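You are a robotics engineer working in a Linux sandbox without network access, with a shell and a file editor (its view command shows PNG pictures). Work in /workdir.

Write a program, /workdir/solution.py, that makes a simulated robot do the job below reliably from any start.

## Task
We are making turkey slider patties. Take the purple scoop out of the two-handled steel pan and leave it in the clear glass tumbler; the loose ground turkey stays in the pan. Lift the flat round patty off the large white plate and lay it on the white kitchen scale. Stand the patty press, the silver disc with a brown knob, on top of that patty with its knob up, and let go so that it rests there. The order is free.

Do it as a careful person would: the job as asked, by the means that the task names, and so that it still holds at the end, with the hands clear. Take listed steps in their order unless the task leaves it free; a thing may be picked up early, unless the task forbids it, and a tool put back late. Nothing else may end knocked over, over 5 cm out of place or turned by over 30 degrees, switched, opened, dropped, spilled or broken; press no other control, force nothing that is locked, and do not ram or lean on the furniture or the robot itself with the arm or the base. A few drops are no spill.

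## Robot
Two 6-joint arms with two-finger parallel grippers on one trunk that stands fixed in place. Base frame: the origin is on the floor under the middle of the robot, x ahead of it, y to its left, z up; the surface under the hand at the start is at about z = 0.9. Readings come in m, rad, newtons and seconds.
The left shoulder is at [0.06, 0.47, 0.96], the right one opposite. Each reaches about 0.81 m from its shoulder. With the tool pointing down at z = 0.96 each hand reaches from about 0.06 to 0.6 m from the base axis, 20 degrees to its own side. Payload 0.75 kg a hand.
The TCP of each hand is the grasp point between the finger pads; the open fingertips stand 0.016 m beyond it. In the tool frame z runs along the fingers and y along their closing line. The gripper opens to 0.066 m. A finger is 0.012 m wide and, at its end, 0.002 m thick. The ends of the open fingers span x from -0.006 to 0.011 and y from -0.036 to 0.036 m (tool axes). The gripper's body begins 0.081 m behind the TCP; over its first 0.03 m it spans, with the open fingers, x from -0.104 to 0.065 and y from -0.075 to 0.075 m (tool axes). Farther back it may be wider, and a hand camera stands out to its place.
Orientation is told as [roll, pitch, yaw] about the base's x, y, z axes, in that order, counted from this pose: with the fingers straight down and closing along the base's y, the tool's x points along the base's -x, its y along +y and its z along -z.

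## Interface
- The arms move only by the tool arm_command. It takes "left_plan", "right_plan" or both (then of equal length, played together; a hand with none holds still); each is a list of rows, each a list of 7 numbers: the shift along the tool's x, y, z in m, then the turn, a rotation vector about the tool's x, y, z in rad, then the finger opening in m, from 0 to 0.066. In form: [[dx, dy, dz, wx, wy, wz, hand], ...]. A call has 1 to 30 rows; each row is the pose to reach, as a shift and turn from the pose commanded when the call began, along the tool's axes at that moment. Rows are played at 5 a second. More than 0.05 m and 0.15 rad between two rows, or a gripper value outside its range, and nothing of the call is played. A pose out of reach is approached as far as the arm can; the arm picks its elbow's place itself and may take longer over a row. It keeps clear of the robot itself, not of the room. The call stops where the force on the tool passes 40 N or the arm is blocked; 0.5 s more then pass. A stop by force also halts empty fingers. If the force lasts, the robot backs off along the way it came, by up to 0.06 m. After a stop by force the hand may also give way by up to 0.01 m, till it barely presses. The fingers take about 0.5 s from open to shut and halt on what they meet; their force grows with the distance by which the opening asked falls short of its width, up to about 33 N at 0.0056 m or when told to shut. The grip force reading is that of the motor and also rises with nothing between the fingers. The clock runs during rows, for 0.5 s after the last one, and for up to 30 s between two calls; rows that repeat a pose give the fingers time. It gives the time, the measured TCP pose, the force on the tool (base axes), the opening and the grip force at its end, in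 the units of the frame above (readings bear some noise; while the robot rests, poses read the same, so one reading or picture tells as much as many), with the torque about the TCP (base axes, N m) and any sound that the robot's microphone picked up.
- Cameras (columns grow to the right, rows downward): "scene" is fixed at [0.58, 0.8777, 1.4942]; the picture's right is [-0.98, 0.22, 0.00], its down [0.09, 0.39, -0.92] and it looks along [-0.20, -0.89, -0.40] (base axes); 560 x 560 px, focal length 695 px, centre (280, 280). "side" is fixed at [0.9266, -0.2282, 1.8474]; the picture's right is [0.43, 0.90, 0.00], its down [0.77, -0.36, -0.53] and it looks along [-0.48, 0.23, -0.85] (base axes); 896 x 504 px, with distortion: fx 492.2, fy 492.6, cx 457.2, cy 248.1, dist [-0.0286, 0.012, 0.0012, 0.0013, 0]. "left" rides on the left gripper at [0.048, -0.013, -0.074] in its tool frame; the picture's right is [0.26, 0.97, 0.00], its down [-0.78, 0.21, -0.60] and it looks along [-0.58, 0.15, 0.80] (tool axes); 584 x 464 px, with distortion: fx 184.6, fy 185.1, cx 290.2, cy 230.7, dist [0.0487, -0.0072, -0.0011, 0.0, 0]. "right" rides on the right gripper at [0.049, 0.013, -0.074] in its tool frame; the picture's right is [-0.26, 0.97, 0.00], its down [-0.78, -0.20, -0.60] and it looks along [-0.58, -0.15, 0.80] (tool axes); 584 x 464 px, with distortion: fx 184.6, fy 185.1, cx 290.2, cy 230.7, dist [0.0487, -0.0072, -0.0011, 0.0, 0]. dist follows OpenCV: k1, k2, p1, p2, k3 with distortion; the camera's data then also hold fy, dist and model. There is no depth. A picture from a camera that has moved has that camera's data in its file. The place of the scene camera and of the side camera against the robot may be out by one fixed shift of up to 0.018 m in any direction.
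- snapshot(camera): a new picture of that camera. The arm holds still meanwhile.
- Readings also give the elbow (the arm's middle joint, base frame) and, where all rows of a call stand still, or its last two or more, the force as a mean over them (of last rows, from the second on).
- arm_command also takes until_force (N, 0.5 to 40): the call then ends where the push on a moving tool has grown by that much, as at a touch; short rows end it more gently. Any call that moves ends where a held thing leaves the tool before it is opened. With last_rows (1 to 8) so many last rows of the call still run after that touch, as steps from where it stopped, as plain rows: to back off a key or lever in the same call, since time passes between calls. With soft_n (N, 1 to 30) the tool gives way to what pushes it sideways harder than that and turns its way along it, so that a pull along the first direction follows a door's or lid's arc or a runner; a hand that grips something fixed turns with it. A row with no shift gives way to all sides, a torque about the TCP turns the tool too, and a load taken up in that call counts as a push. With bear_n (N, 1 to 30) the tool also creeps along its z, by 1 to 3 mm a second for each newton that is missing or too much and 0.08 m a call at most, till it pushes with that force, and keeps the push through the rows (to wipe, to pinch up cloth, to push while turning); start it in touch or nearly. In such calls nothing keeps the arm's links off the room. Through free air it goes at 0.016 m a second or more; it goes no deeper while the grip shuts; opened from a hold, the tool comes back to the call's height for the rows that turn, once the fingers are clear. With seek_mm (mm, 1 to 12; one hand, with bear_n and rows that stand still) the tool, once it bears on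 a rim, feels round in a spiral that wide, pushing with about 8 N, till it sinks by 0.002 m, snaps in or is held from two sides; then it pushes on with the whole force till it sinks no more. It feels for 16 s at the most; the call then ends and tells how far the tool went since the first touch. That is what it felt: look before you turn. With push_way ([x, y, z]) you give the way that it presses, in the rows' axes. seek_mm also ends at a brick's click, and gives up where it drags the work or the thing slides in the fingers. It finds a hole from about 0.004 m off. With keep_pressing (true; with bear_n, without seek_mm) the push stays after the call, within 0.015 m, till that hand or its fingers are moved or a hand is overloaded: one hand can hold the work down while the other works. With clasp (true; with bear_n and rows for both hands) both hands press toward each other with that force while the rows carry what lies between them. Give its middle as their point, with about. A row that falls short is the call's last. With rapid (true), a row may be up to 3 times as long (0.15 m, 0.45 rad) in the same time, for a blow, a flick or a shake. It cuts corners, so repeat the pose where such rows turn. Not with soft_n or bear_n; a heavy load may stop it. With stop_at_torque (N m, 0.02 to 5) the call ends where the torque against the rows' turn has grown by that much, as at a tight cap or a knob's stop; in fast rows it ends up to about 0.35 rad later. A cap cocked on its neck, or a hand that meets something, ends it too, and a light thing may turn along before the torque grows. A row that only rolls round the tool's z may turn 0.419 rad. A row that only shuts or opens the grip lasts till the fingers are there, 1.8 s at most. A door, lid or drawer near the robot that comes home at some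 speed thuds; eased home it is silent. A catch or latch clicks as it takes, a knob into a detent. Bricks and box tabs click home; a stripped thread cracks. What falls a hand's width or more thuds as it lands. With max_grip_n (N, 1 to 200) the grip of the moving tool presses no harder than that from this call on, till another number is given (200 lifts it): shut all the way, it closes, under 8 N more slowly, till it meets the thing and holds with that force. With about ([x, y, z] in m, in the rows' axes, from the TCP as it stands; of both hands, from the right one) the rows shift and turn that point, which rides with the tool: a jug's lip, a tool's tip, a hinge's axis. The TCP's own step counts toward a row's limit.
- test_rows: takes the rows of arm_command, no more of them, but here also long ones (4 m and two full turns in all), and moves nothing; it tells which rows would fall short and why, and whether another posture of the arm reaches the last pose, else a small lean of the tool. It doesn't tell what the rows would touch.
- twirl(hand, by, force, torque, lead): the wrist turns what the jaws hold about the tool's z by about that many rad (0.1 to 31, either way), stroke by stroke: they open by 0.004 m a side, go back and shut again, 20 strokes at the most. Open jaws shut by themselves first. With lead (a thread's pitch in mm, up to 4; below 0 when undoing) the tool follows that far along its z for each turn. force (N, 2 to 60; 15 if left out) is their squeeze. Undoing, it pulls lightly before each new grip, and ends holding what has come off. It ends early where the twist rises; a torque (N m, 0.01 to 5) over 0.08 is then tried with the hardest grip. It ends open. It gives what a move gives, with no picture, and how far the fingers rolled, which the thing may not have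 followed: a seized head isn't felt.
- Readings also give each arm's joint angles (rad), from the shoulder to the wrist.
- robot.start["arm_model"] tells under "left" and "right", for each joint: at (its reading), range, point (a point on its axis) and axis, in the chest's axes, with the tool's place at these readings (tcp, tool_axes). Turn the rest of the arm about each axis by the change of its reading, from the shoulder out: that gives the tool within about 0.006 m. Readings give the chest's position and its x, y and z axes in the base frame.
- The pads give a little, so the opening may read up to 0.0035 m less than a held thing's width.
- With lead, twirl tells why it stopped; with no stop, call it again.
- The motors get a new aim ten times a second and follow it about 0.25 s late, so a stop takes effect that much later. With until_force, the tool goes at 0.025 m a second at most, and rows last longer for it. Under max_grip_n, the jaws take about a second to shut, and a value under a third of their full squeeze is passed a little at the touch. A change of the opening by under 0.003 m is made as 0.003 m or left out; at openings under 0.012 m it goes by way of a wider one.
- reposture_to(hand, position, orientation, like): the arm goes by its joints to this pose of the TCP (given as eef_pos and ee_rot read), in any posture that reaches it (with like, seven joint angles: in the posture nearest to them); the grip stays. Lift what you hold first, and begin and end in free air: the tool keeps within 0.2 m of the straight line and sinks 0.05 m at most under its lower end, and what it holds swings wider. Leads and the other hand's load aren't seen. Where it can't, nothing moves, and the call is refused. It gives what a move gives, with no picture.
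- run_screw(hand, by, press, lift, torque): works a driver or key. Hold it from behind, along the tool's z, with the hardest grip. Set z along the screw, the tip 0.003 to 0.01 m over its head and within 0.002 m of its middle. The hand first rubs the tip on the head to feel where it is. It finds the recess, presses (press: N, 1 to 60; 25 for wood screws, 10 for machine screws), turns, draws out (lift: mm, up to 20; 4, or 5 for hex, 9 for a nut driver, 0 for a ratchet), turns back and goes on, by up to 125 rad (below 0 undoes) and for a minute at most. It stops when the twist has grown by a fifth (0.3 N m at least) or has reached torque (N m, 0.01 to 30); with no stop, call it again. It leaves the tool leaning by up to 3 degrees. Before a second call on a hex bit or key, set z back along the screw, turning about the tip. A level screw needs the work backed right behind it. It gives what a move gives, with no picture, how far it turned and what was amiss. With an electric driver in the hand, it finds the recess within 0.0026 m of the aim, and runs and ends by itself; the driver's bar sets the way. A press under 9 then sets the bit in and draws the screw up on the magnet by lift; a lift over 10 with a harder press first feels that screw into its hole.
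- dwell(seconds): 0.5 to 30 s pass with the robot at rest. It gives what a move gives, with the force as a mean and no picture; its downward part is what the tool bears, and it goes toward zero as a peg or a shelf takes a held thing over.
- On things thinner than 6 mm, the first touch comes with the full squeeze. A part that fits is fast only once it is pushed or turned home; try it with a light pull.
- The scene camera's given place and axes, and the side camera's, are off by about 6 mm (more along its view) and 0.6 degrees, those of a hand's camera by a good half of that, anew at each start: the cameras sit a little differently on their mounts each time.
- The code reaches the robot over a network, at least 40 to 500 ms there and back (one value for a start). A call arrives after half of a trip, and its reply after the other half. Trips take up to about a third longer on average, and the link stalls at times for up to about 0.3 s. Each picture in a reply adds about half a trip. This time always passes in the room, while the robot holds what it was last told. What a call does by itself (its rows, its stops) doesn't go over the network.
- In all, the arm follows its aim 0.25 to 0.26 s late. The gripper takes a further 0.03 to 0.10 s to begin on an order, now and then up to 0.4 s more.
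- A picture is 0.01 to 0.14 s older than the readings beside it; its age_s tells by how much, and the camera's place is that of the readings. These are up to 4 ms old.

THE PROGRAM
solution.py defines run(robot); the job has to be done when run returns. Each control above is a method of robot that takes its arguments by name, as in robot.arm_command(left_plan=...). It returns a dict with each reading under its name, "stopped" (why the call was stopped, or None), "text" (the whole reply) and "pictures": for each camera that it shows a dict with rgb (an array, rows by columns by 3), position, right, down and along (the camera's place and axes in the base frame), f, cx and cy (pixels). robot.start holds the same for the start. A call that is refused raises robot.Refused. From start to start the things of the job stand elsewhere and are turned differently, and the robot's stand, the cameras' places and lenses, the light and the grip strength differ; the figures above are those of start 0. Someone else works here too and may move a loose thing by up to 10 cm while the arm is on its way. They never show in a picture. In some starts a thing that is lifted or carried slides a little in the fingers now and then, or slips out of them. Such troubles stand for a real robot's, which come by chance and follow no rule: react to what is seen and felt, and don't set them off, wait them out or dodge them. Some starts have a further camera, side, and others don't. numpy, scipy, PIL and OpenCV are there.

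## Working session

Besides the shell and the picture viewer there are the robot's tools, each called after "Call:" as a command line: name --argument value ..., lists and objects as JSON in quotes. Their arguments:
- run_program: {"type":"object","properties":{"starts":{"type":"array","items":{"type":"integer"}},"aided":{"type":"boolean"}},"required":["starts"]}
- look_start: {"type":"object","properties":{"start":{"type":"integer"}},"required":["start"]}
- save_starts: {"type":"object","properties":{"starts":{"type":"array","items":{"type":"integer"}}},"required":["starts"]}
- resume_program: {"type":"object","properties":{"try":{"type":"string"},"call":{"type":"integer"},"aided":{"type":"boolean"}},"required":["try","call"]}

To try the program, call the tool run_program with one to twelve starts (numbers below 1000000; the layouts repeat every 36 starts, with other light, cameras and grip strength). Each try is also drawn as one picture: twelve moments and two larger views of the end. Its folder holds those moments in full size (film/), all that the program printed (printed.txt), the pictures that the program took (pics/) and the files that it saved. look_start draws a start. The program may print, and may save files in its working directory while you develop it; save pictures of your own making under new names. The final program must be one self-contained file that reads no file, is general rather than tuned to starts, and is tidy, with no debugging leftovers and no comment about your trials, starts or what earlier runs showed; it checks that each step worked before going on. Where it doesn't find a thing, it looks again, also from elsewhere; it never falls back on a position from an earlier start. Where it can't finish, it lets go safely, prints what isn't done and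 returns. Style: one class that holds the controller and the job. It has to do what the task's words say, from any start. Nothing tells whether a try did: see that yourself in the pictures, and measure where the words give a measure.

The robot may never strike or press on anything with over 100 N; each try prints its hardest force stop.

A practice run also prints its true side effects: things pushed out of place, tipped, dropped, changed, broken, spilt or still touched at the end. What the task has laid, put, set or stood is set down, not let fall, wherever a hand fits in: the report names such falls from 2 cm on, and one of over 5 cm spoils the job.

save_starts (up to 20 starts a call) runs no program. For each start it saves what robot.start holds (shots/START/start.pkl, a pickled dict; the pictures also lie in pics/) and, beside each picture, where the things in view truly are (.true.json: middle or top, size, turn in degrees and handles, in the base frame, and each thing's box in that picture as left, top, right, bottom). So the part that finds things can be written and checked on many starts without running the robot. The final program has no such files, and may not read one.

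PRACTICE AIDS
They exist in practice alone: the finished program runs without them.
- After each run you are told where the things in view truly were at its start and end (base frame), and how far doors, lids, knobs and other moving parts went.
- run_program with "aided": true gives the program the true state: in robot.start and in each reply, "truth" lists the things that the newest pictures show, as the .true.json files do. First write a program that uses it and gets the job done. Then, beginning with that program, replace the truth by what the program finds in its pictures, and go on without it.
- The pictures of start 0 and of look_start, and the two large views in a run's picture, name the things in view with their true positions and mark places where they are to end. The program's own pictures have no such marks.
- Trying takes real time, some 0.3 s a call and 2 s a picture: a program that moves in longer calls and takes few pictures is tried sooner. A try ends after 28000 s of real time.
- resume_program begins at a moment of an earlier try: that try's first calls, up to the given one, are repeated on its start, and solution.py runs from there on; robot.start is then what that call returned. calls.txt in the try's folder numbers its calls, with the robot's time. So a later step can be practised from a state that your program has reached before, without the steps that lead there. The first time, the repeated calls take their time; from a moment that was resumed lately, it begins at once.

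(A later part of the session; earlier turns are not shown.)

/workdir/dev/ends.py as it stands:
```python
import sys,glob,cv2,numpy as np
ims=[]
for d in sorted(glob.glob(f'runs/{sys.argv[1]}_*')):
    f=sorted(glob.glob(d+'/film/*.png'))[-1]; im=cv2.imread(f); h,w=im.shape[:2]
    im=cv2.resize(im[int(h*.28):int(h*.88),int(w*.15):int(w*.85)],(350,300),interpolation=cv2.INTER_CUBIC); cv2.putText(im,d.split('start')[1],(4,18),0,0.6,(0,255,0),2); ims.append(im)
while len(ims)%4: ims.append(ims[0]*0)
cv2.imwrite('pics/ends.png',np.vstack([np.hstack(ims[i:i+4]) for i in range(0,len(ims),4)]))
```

View /workdir/pics/moved.png

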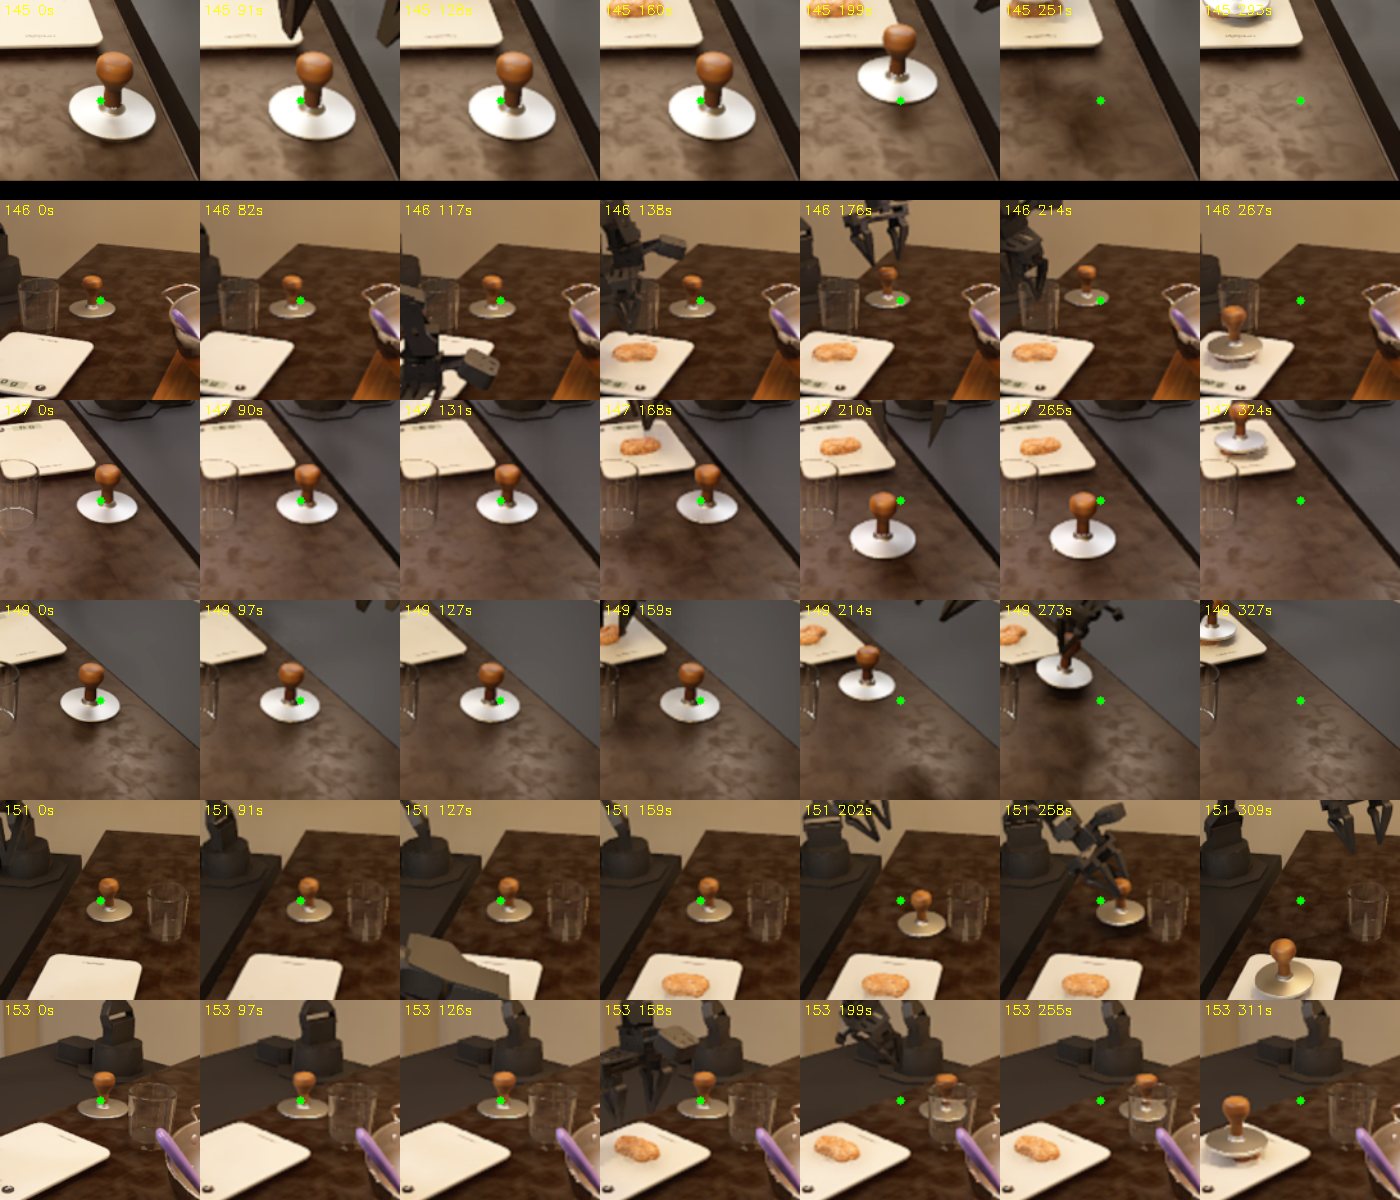

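View /workdir/pics/slip150.png

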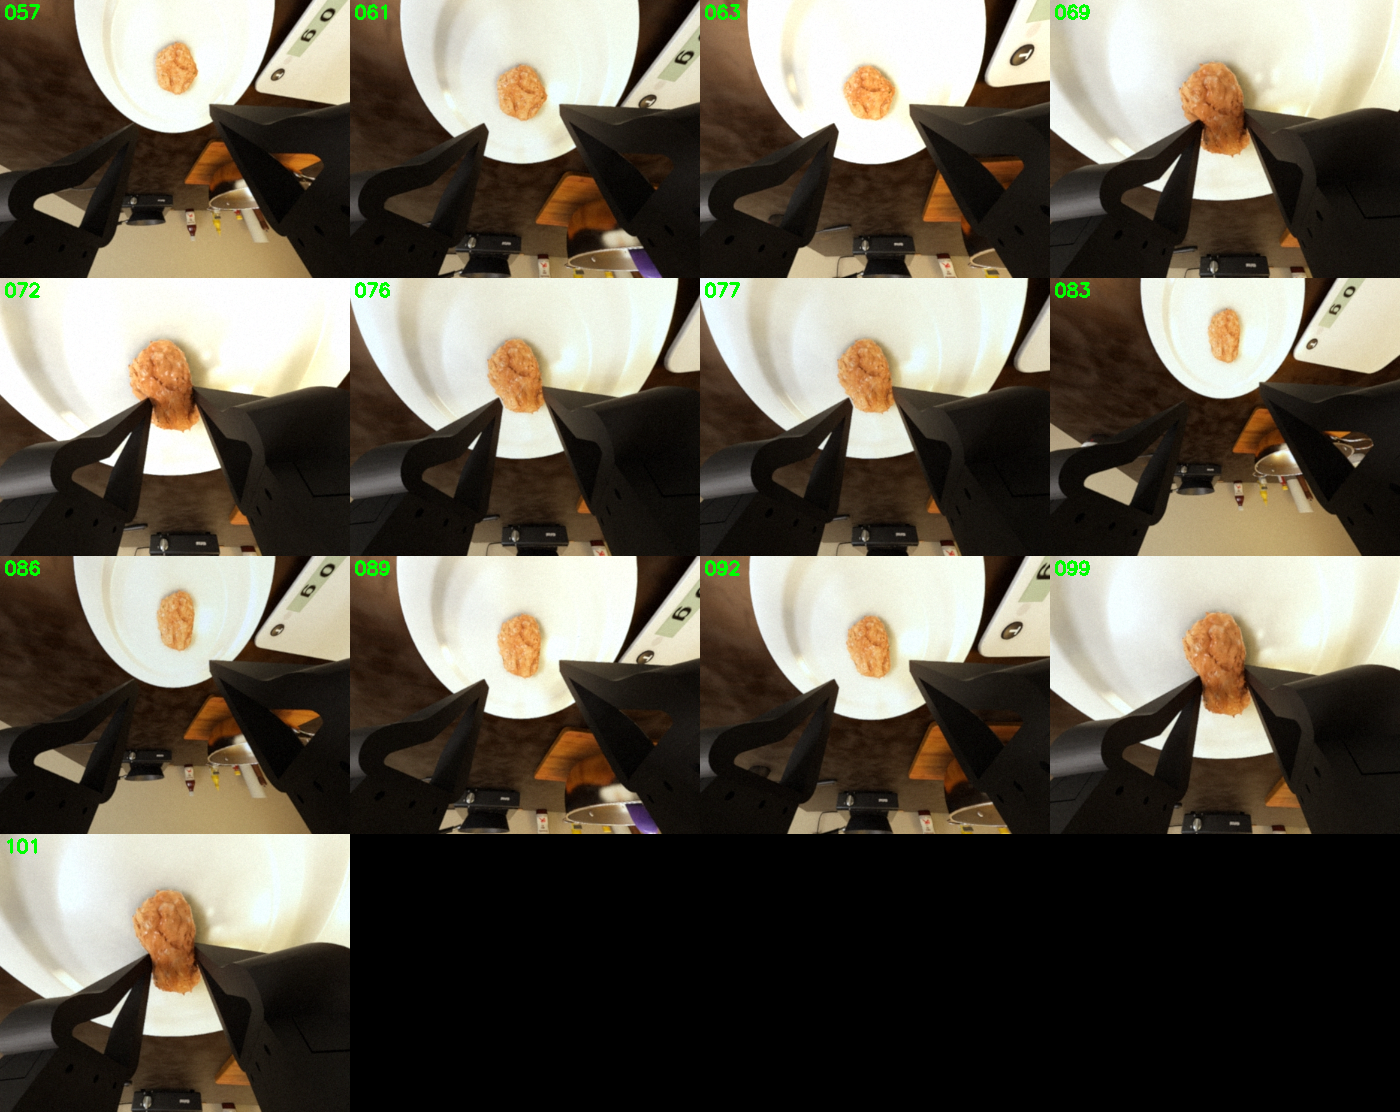

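Call:
run_program --starts '[168,169,170,171,172,173,174,175,176,177,178,179]'

```text
start 168: the program ran to its end; ended at 385 s after 193 calls; force stops 0; side effects: none; picture: runs/044_start168/film.png
truly, at the start (base frame, m): purple portion scoop middle [0.704, -0.173, 0.984], turned 45.0 degrees; tumbler middle [0.492, 0.016, 0.946], turned 18.0 degrees; turkey patty middle [0.5, -0.43, 0.915]; kitchen scale pan top [0.42, -0.162, 0.918], turned 0.0 degrees; patty press middle [0.347, 0.126, 0.937], turned 118.0 degrees; kitchen scale middle [0.42, -0.18, 0.909], turned 0.0 degrees; kitchen scale tare button middle [0.475, -0.266, 0.919], slid to -0.0 (shut 0.0, open 0.002); white patty plate middle [0.5, -0.43, 0.912], turned -90.0 degrees
truly, at the end (base frame, m): purple portion scoop middle [0.567, -0.056, 0.976], turned 73.0 degrees; tumbler middle [0.574, -0.032, 0.946], turned 18.0 degrees; turkey patty middle [0.422, -0.163, 0.926]; kitchen scale pan top [0.42, -0.162, 0.918], turned 0.0 degrees; patty press middle [0.42, -0.162, 0.972], turned 94.0 degrees; white patty plate middle [0.5, -0.43, 0.912], turned -90.0 degrees; kitchen scale tare button middle [0.475, -0.266, 0.919], slid to -0.0 (shut 0.0, open 0.002)
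truly, parts that move: kitchen scale tare button slides from 0 (shut) to 2 (open) mm: -0 at the start, -0 to -0 on the way, -0 at the end
Done.

start 169: the program ran to its end; ended at 377 s after 173 calls; force stops 0; side effects: none; picture: runs/044_start169/film.png
truly, at the start (base frame, m): purple portion scoop middle [0.654, -0.023, 0.984], turned 45.0 degrees; tumbler middle [0.445, 0.162, 0.946], turned -48.0 degrees; turkey patty middle [0.45, -0.28, 0.915]; kitchen scale pan top [0.37, -0.012, 0.918], turned 0.0 degrees; patty press middle [0.291, 0.23, 0.937], turned 166.0 degrees; kitchen scale tare button middle [0.425, -0.116, 0.919], slid to -0.0 (shut 0.0, open 0.002); kitchen scale middle [0.37, -0.03, 0.909], turned 0.0 degrees; white patty plate middle [0.45, -0.28, 0.912], turned -90.0 degrees
truly, at the end (base frame, m): purple portion scoop middle [0.43, 0.142, 0.976], turned 50.0 degrees; tumbler middle [0.445, 0.162, 0.946], turned -48.0 degrees; turkey patty middle [0.373, -0.011, 0.926]; kitchen scale pan top [0.37, -0.012, 0.918], turned 0.0 degrees; patty press middle [0.373, -0.011, 0.973], turned 156.0 degrees; white patty plate middle [0.45, -0.28, 0.912], turned -90.0 degrees
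truly, parts that move: kitchen scale tare button slides from 0 (shut) to 2 (open) mm: -0 at the start, -0 to -0 on the way, -0 at the end
Done.

start 170: the program ran to its end; ended at 354 s after 174 calls; force stops 0; side effects: none; picture: runs/044_start170/film.png
truly, at the start (base frame, m): purple portion scoop middle [0.654, -0.023, 0.984], turned 45.0 degrees; tumbler middle [0.431, 0.154, 0.946], turned -110.0 degrees; turkey patty middle [0.45, -0.28, 0.915]; kitchen scale pan top [0.37, -0.012, 0.918], turned 0.0 degrees; patty press middle [0.31, 0.183, 0.937], turned 87.0 degrees; kitchen scale middle [0.37, -0.03, 0.909], turned 0.0 degrees; kitchen scale tare button middle [0.425, -0.116, 0.919], slid to -0.0 (shut 0.0, open 0.002); white patty plate middle [0.45, -0.28, 0.912], turned -90.0 degrees
truly, at the end (base frame, m): purple portion scoop middle [0.42, 0.132, 0.976], turned 63.0 degrees; tumbler middle [0.431, 0.154, 0.946], turned -110.0 degrees; turkey patty middle [0.372, -0.011, 0.926]; kitchen scale pan top [0.37, -0.012, 0.918], turned 0.0 degrees; patty press middle [0.37, -0.012, 0.973], turned 79.0 degrees; white patty plate middle [0.45, -0.28, 0.912], turned -90.0 degrees
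truly, parts that move: kitchen scale tare button slides from 0 (shut) to 2 (open) mm: -0 at the start, -0 to -0 on the way, -0 at the end
Done.

start 171: the program ran to its end; ended at 384 s after 183 calls; force stops 0; side effects: none; picture: runs/044_start171/film.png
truly, at the start (base frame, m): purple portion scoop middle [0.704, -0.173, 0.984], turned 45.0 degrees; tumbler middle [0.435, 0.008, 0.946], turned -52.0 degrees; turkey patty middle [0.5, -0.43, 0.915]; kitchen scale pan top [0.42, -0.162, 0.918], turned 0.0 degrees; patty press middle [0.404, 0.149, 0.937], turned -28.0 degrees; kitchen scale middle [0.42, -0.18, 0.909], turned 0.0 degrees; kitchen scale tare button middle [0.475, -0.266, 0.919], slid to -0.0 (shut 0.0, open 0.002); white patty plate middle [0.5, -0.43, 0.912], turned -90.0 degrees
truly, at the end (base frame, m): purple portion scoop middle [0.427, -0.015, 0.976], turned 72.0 degrees; tumbler middle [0.435, 0.008, 0.946], turned -52.0 degrees; turkey patty middle [0.423, -0.161, 0.926]; kitchen scale pan top [0.42, -0.162, 0.918], turned 0.0 degrees; patty press middle [0.422, -0.163, 0.973], turned 0.0 degrees; white patty plate middle [0.5, -0.43, 0.912], turned -90.0 degrees
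truly, parts that move: kitchen scale tare button slides from 0 (shut) to 2 (open) mm: -0 at the start, -0 to -0 on the way, -0 at the end
Done.

start 172: the program ran to its end; ended at 370 s after 181 calls; force stops 0; side effects: none; picture: runs/044_start172/film.png
truly, at the start (base frame, m): purple portion scoop middle [0.654, 0.027, 0.984], turned 45.0 degrees; tumbler middle [0.441, 0.325, 0.946], turned 61.0 degrees; turkey patty middle [0.45, -0.23, 0.915]; kitchen scale pan top [0.37, 0.038, 0.918], turned 0.0 degrees; patty press middle [0.303, 0.308, 0.937], turned -90.0 degrees; kitchen scale middle [0.37, 0.02, 0.909], turned 0.0 degrees; white patty plate middle [0.45, -0.23, 0.912], turned -90.0 degrees; kitchen scale tare button middle [0.425, -0.066, 0.919], slid to -0.0 (shut 0.0, open 0.002)
truly, at the end (base frame, m): purple portion scoop middle [0.428, 0.304, 0.976], turned 57.0 degrees; tumbler middle [0.441, 0.325, 0.946], turned 61.0 degrees; turkey patty middle [0.375, 0.038, 0.926]; kitchen scale pan top [0.37, 0.038, 0.918], turned 0.0 degrees; patty press middle [0.371, 0.04, 0.973], turned -109.0 degrees
truly, parts that move: kitchen scale tare button slides from 0 (shut) to 2 (open) mm: -0 at the start, -0 to -0 on the way, -0 at the end
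Done.

start 173: the program ran to its end; ended at 366 s after 174 calls; force stops 0; side effects: none; picture: runs/044_start173/film.png
truly, at the start (base frame, m): purple portion scoop middle [0.654, -0.023, 0.984], turned 45.0 degrees; tumbler middle [0.487, 0.246, 0.946], turned 69.0 degrees; turkey patty middle [0.45, -0.28, 0.915]; kitchen scale pan top [0.37, -0.012, 0.918], turned 0.0 degrees; patty press middle [0.288, 0.286, 0.937], turned -172.0 degrees; kitchen scale middle [0.37, -0.03, 0.909], turned 0.0 degrees; kitchen scale tare button middle [0.425, -0.116, 0.919], slid to -0.0 (shut 0.0, open 0.002); white patty plate middle [0.45, -0.28, 0.912], turned -90.0 degrees
truly, at the end (base frame, m): purple portion scoop middle [0.501, 0.224, 0.977], turned 128.0 degrees; tumbler middle [0.487, 0.246, 0.946], turned 69.0 degrees; turkey patty middle [0.373, -0.011, 0.926]; kitchen scale pan top [0.37, -0.012, 0.918], turned 0.0 degrees; patty press middle [0.37, -0.012, 0.973], turned 169.0 degrees; white patty plate middle [0.45, -0.28, 0.912], turned -90.0 degrees
truly, parts that move: kitchen scale tare button slides from 0 (shut) to 2 (open) mm: -0 at the start, -0 to -0 on the way, -0 at the end
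Done.

start 174: the program ran to its end; ended at 379 s after 194 calls; force stops 0; side effects: none; picture: runs/044_start174/film.png
truly, at the start (base frame, m): purple portion scoop middle [0.654, 0.027, 0.984], turned 45.0 degrees; tumbler middle [0.496, 0.299, 0.946], turned -9.0 degrees; turkey patty middle [0.45, -0.23, 0.915]; kitchen scale pan top [0.37, 0.038, 0.918], turned 0.0 degrees; patty press middle [0.296, 0.251, 0.937], turned 6.0 degrees; kitchen scale middle [0.37, 0.02, 0.909], turned 0.0 degrees; kitchen scale tare button middle [0.425, -0.066, 0.919], slid to -0.0 (shut 0.0, open 0.002); white patty plate middle [0.45, -0.23, 0.912], turned -90.0 degrees
truly, at the end (base frame, m): purple portion scoop middle [0.526, 0.339, 0.976], turned 148.0 degrees; tumbler middle [0.506, 0.353, 0.946], turned -8.0 degrees; turkey patty middle [0.372, 0.041, 0.926]; kitchen scale pan top [0.37, 0.038, 0.918], turned 0.0 degrees; patty press middle [0.371, 0.044, 0.973], turned -6.0 degrees
truly, parts that move: kitchen scale tare button slides from 0 (shut) to 2 (open) mm: -0 at the start, -0 to -0 on the way, -0 at the end
Done.

start 175: the program ran to its end; ended at 555 s after 277 calls; force stops 0; side effects: none; picture: runs/044_start175/film.png
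truly, at the start (base frame, m): purple portion scoop middle [0.654, -0.123, 0.984], turned 45.0 degrees; tumbler middle [0.478, 0.135, 0.946], turned 164.0 degrees; turkey patty middle [0.45, -0.38, 0.915]; kitchen scale pan top [0.37, -0.112, 0.918], turned 0.0 degrees; patty press middle [0.32, 0.092, 0.937], turned -174.0 degrees; kitchen scale middle [0.37, -0.13, 0.909], turned 0.0 degrees; kitchen scale tare button middle [0.425, -0.216, 0.919], slid to -0.0 (shut 0.0, open 0.002); white patty plate middle [0.45, -0.38, 0.912], turned -90.0 degrees
truly, at the end (base frame, m): purple portion scoop middle [0.471, 0.111, 0.976], turned 70.0 degrees; tumbler middle [0.478, 0.135, 0.946], turned 164.0 degrees; turkey patty middle [0.371, -0.113, 0.926]; kitchen scale pan top [0.37, -0.112, 0.918], turned 0.0 degrees; patty press middle [0.367, -0.115, 0.973], turned 163.0 degrees; white patty plate middle [0.45, -0.38, 0.912], turned -90.0 degrees
truly, parts that move: kitchen scale tare button slides from 0 (shut) to 2 (open) mm: -0 at the start, -0 to -0 on the way, -0 at the end
stand_press: the press is not in the right hand
stand_press: the press is not in the left hand
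move_scoop: the scoop is not in the right hand
Done.

start 176: the program ran to its end; ended at 355 s after 171 calls; force stops 0; side effects: none; picture: runs/044_start176/film.png
truly, at the start (base frame, m): purple portion scoop middle [0.704, -0.173, 0.984], turned 45.0 degrees; tumbler middle [0.522, 0.121, 0.946], turned 63.0 degrees; turkey patty middle [0.5, -0.43, 0.915]; kitchen scale pan top [0.42, -0.162, 0.918], turned 0.0 degrees; patty press middle [0.395, 0.0, 0.937], turned -100.0 degrees; kitchen scale middle [0.42, -0.18, 0.909], turned 0.0 degrees; kitchen scale tare button middle [0.475, -0.266, 0.919], slid to -0.0 (shut 0.0, open 0.002); white patty plate middle [0.5, -0.43, 0.912], turned -90.0 degrees
truly, at the end (base frame, m): purple portion scoop middle [0.514, 0.097, 0.976], turned 72.0 degrees; tumbler middle [0.522, 0.121, 0.946], turned 63.0 degrees; turkey patty middle [0.422, -0.159, 0.926]; kitchen scale pan top [0.42, -0.162, 0.918], turned 0.0 degrees; patty press middle [0.418, -0.159, 0.973], turned -114.0 degrees; white patty plate middle [0.5, -0.43, 0.912], turned -90.0 degrees; kitchen scale tare button middle [0.475, -0.266, 0.919], slid to -0.0 (shut 0.0, open 0.002)
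truly, parts that move: kitchen scale tare button slides from 0 (shut) to 2 (open) mm: -0 at the start, -0 to -0 on the way, -0 at the end
Done.

start 177: the program ran to its end; ended at 387 s after 177 calls; force stops 0; side effects: none; picture: runs/044_start177/film.png
truly, at the start (base frame, m): purple portion scoop middle [0.654, -0.023, 0.984], turned 45.0 degrees; tumbler middle [0.463, 0.199, 0.946], turned -114.0 degrees; turkey patty middle [0.45, -0.28, 0.915]; kitchen scale pan top [0.37, -0.012, 0.918], turned 0.0 degrees; patty press middle [0.284, 0.188, 0.937], turned 81.0 degrees; kitchen scale middle [0.37, -0.03, 0.909], turned 0.0 degrees; kitchen scale tare button middle [0.425, -0.116, 0.919], slid to -0.0 (shut 0.0, open 0.002); white patty plate middle [0.45, -0.28, 0.912], turned -90.0 degrees
truly, at the end (base frame, m): purple portion scoop middle [0.445, 0.182, 0.976], turned 43.0 degrees; tumbler middle [0.463, 0.199, 0.946], turned -114.0 degrees; turkey patty middle [0.371, -0.01, 0.926]; kitchen scale pan top [0.37, -0.012, 0.918], turned 0.0 degrees; patty press middle [0.368, -0.007, 0.973], turned 78.0 degrees; white patty plate middle [0.45, -0.28, 0.912], turned -90.0 degrees
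truly, parts that move: kitchen scale tare button slides from 0 (shut) to 2 (open) mm: -0 at the start, -0 to -0 on the way, -0 at the end
Done.

start 178: the program ran to its end; ended at 418 s after 196 calls; force stops 0; side effects: none; picture: runs/044_start178/film.png
truly, at the start (base frame, m): purple portion scoop middle [0.704, -0.173, 0.984], turned 45.0 degrees; tumbler middle [0.513, 0.141, 0.946], turned 90.0 degrees; turkey patty middle [0.5, -0.43, 0.915]; kitchen scale pan top [0.42, -0.162, 0.918], turned 0.0 degrees; patty press middle [0.354, 0.08, 0.937], turned -81.0 degrees; kitchen scale middle [0.42, -0.18, 0.909], turned 0.0 degrees; kitchen scale tare button middle [0.475, -0.266, 0.919], slid to -0.0 (shut 0.0, open 0.002); white patty plate middle [0.5, -0.43, 0.912], turned -90.0 degrees
truly, at the end (base frame, m): purple portion scoop middle [0.513, 0.116, 0.976], turned 88.0 degrees; tumbler middle [0.513, 0.141, 0.946], turned 90.0 degrees; turkey patty middle [0.422, -0.16, 0.926]; kitchen scale pan top [0.42, -0.162, 0.918], turned 0.0 degrees; patty press middle [0.422, -0.162, 0.973], turned -91.0 degrees; white patty plate middle [0.5, -0.43, 0.912], turned -90.0 degrees
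truly, parts that move: kitchen scale tare button slides from 0 (shut) to 2 (open) mm: -0 at the start, -0 to -0 on the way, -0 at the end
stand_press: the press is no longer where it was
Done.

start 179: the program ran to its end; ended at 461 s after 230 calls; force stops 0; side effects: none; picture: runs/044_start179/film.png
truly, at the start (base frame, m): purple portion scoop middle [0.654, -0.123, 0.984], turned 45.0 degrees; tumbler middle [0.43, 0.049, 0.946], turned -71.0 degrees; turkey patty middle [0.45, -0.38, 0.915]; kitchen scale pan top [0.37, -0.112, 0.918], turned 0.0 degrees; patty press middle [0.329, 0.182, 0.937], turned 35.0 degrees; kitchen scale middle [0.37, -0.13, 0.909], turned 0.0 degrees; kitchen scale tare button middle [0.425, -0.216, 0.919], slid to -0.0 (shut 0.0, open 0.002); white patty plate middle [0.45, -0.38, 0.912], turned -90.0 degrees
truly, at the end (base frame, m): purple portion scoop middle [0.417, 0.028, 0.976], turned 58.0 degrees; tumbler middle [0.43, 0.049, 0.946], turned -71.0 degrees; kitchen scale pan top [0.37, -0.112, 0.918], turned 0.0 degrees; patty press middle [0.374, -0.106, 0.973], turned -5.0 degrees; white patty plate middle [0.45, -0.38, 0.912], turned -90.0 degrees
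truly, parts that move: kitchen scale tare button slides from 0 (shut) to 2 (open) mm: -0 at the start, -0 to -0 on the way, -0 at the end
stand_press: the place for the press is out of reach
stand_press: the press is not in the left hand
Done.
```

```bash
cd /workdir; PYTHONPATH=$PYTHONPATH:dev python dev/ends.py 044; cat > dev/strip.py <<'EOF'
import sys,glob,cv2,numpy as np
d,lo,hi,out=sys.argv[1],int(sys.argv[2]),int(sys.argv[3]),sys.argv[4]
fs=[f for f in sorted(glob.glob(f'runs/{d}/pics/*.png')) if lo<=int(f.split('/')[-1][:3])<=hi]
ims=[]
for f in fs:
    im=cv2.resize(cv2.imread(f),(250,200)); im=np.clip(255*(im/255.)**0.75,0,255).astype('uint8'); cv2.putText(im,f.split('/')[-1][:-4],(4,16),0,0.5,(0,255,0),2); ims.append(im)
while len(ims)%7: ims.append(ims[0]*0)
cv2.imwrite(out,np.vstack([np.hstack(ims[i:i+7]) for i in range(0,len(ims),7)]))
print(len(fs))
EOF
python dev/strip.py 044_start179 75 175 pics/s179.png; python dev/strip.py 044_start175 75 190 pics/s175.png
```

```text
25
29
```

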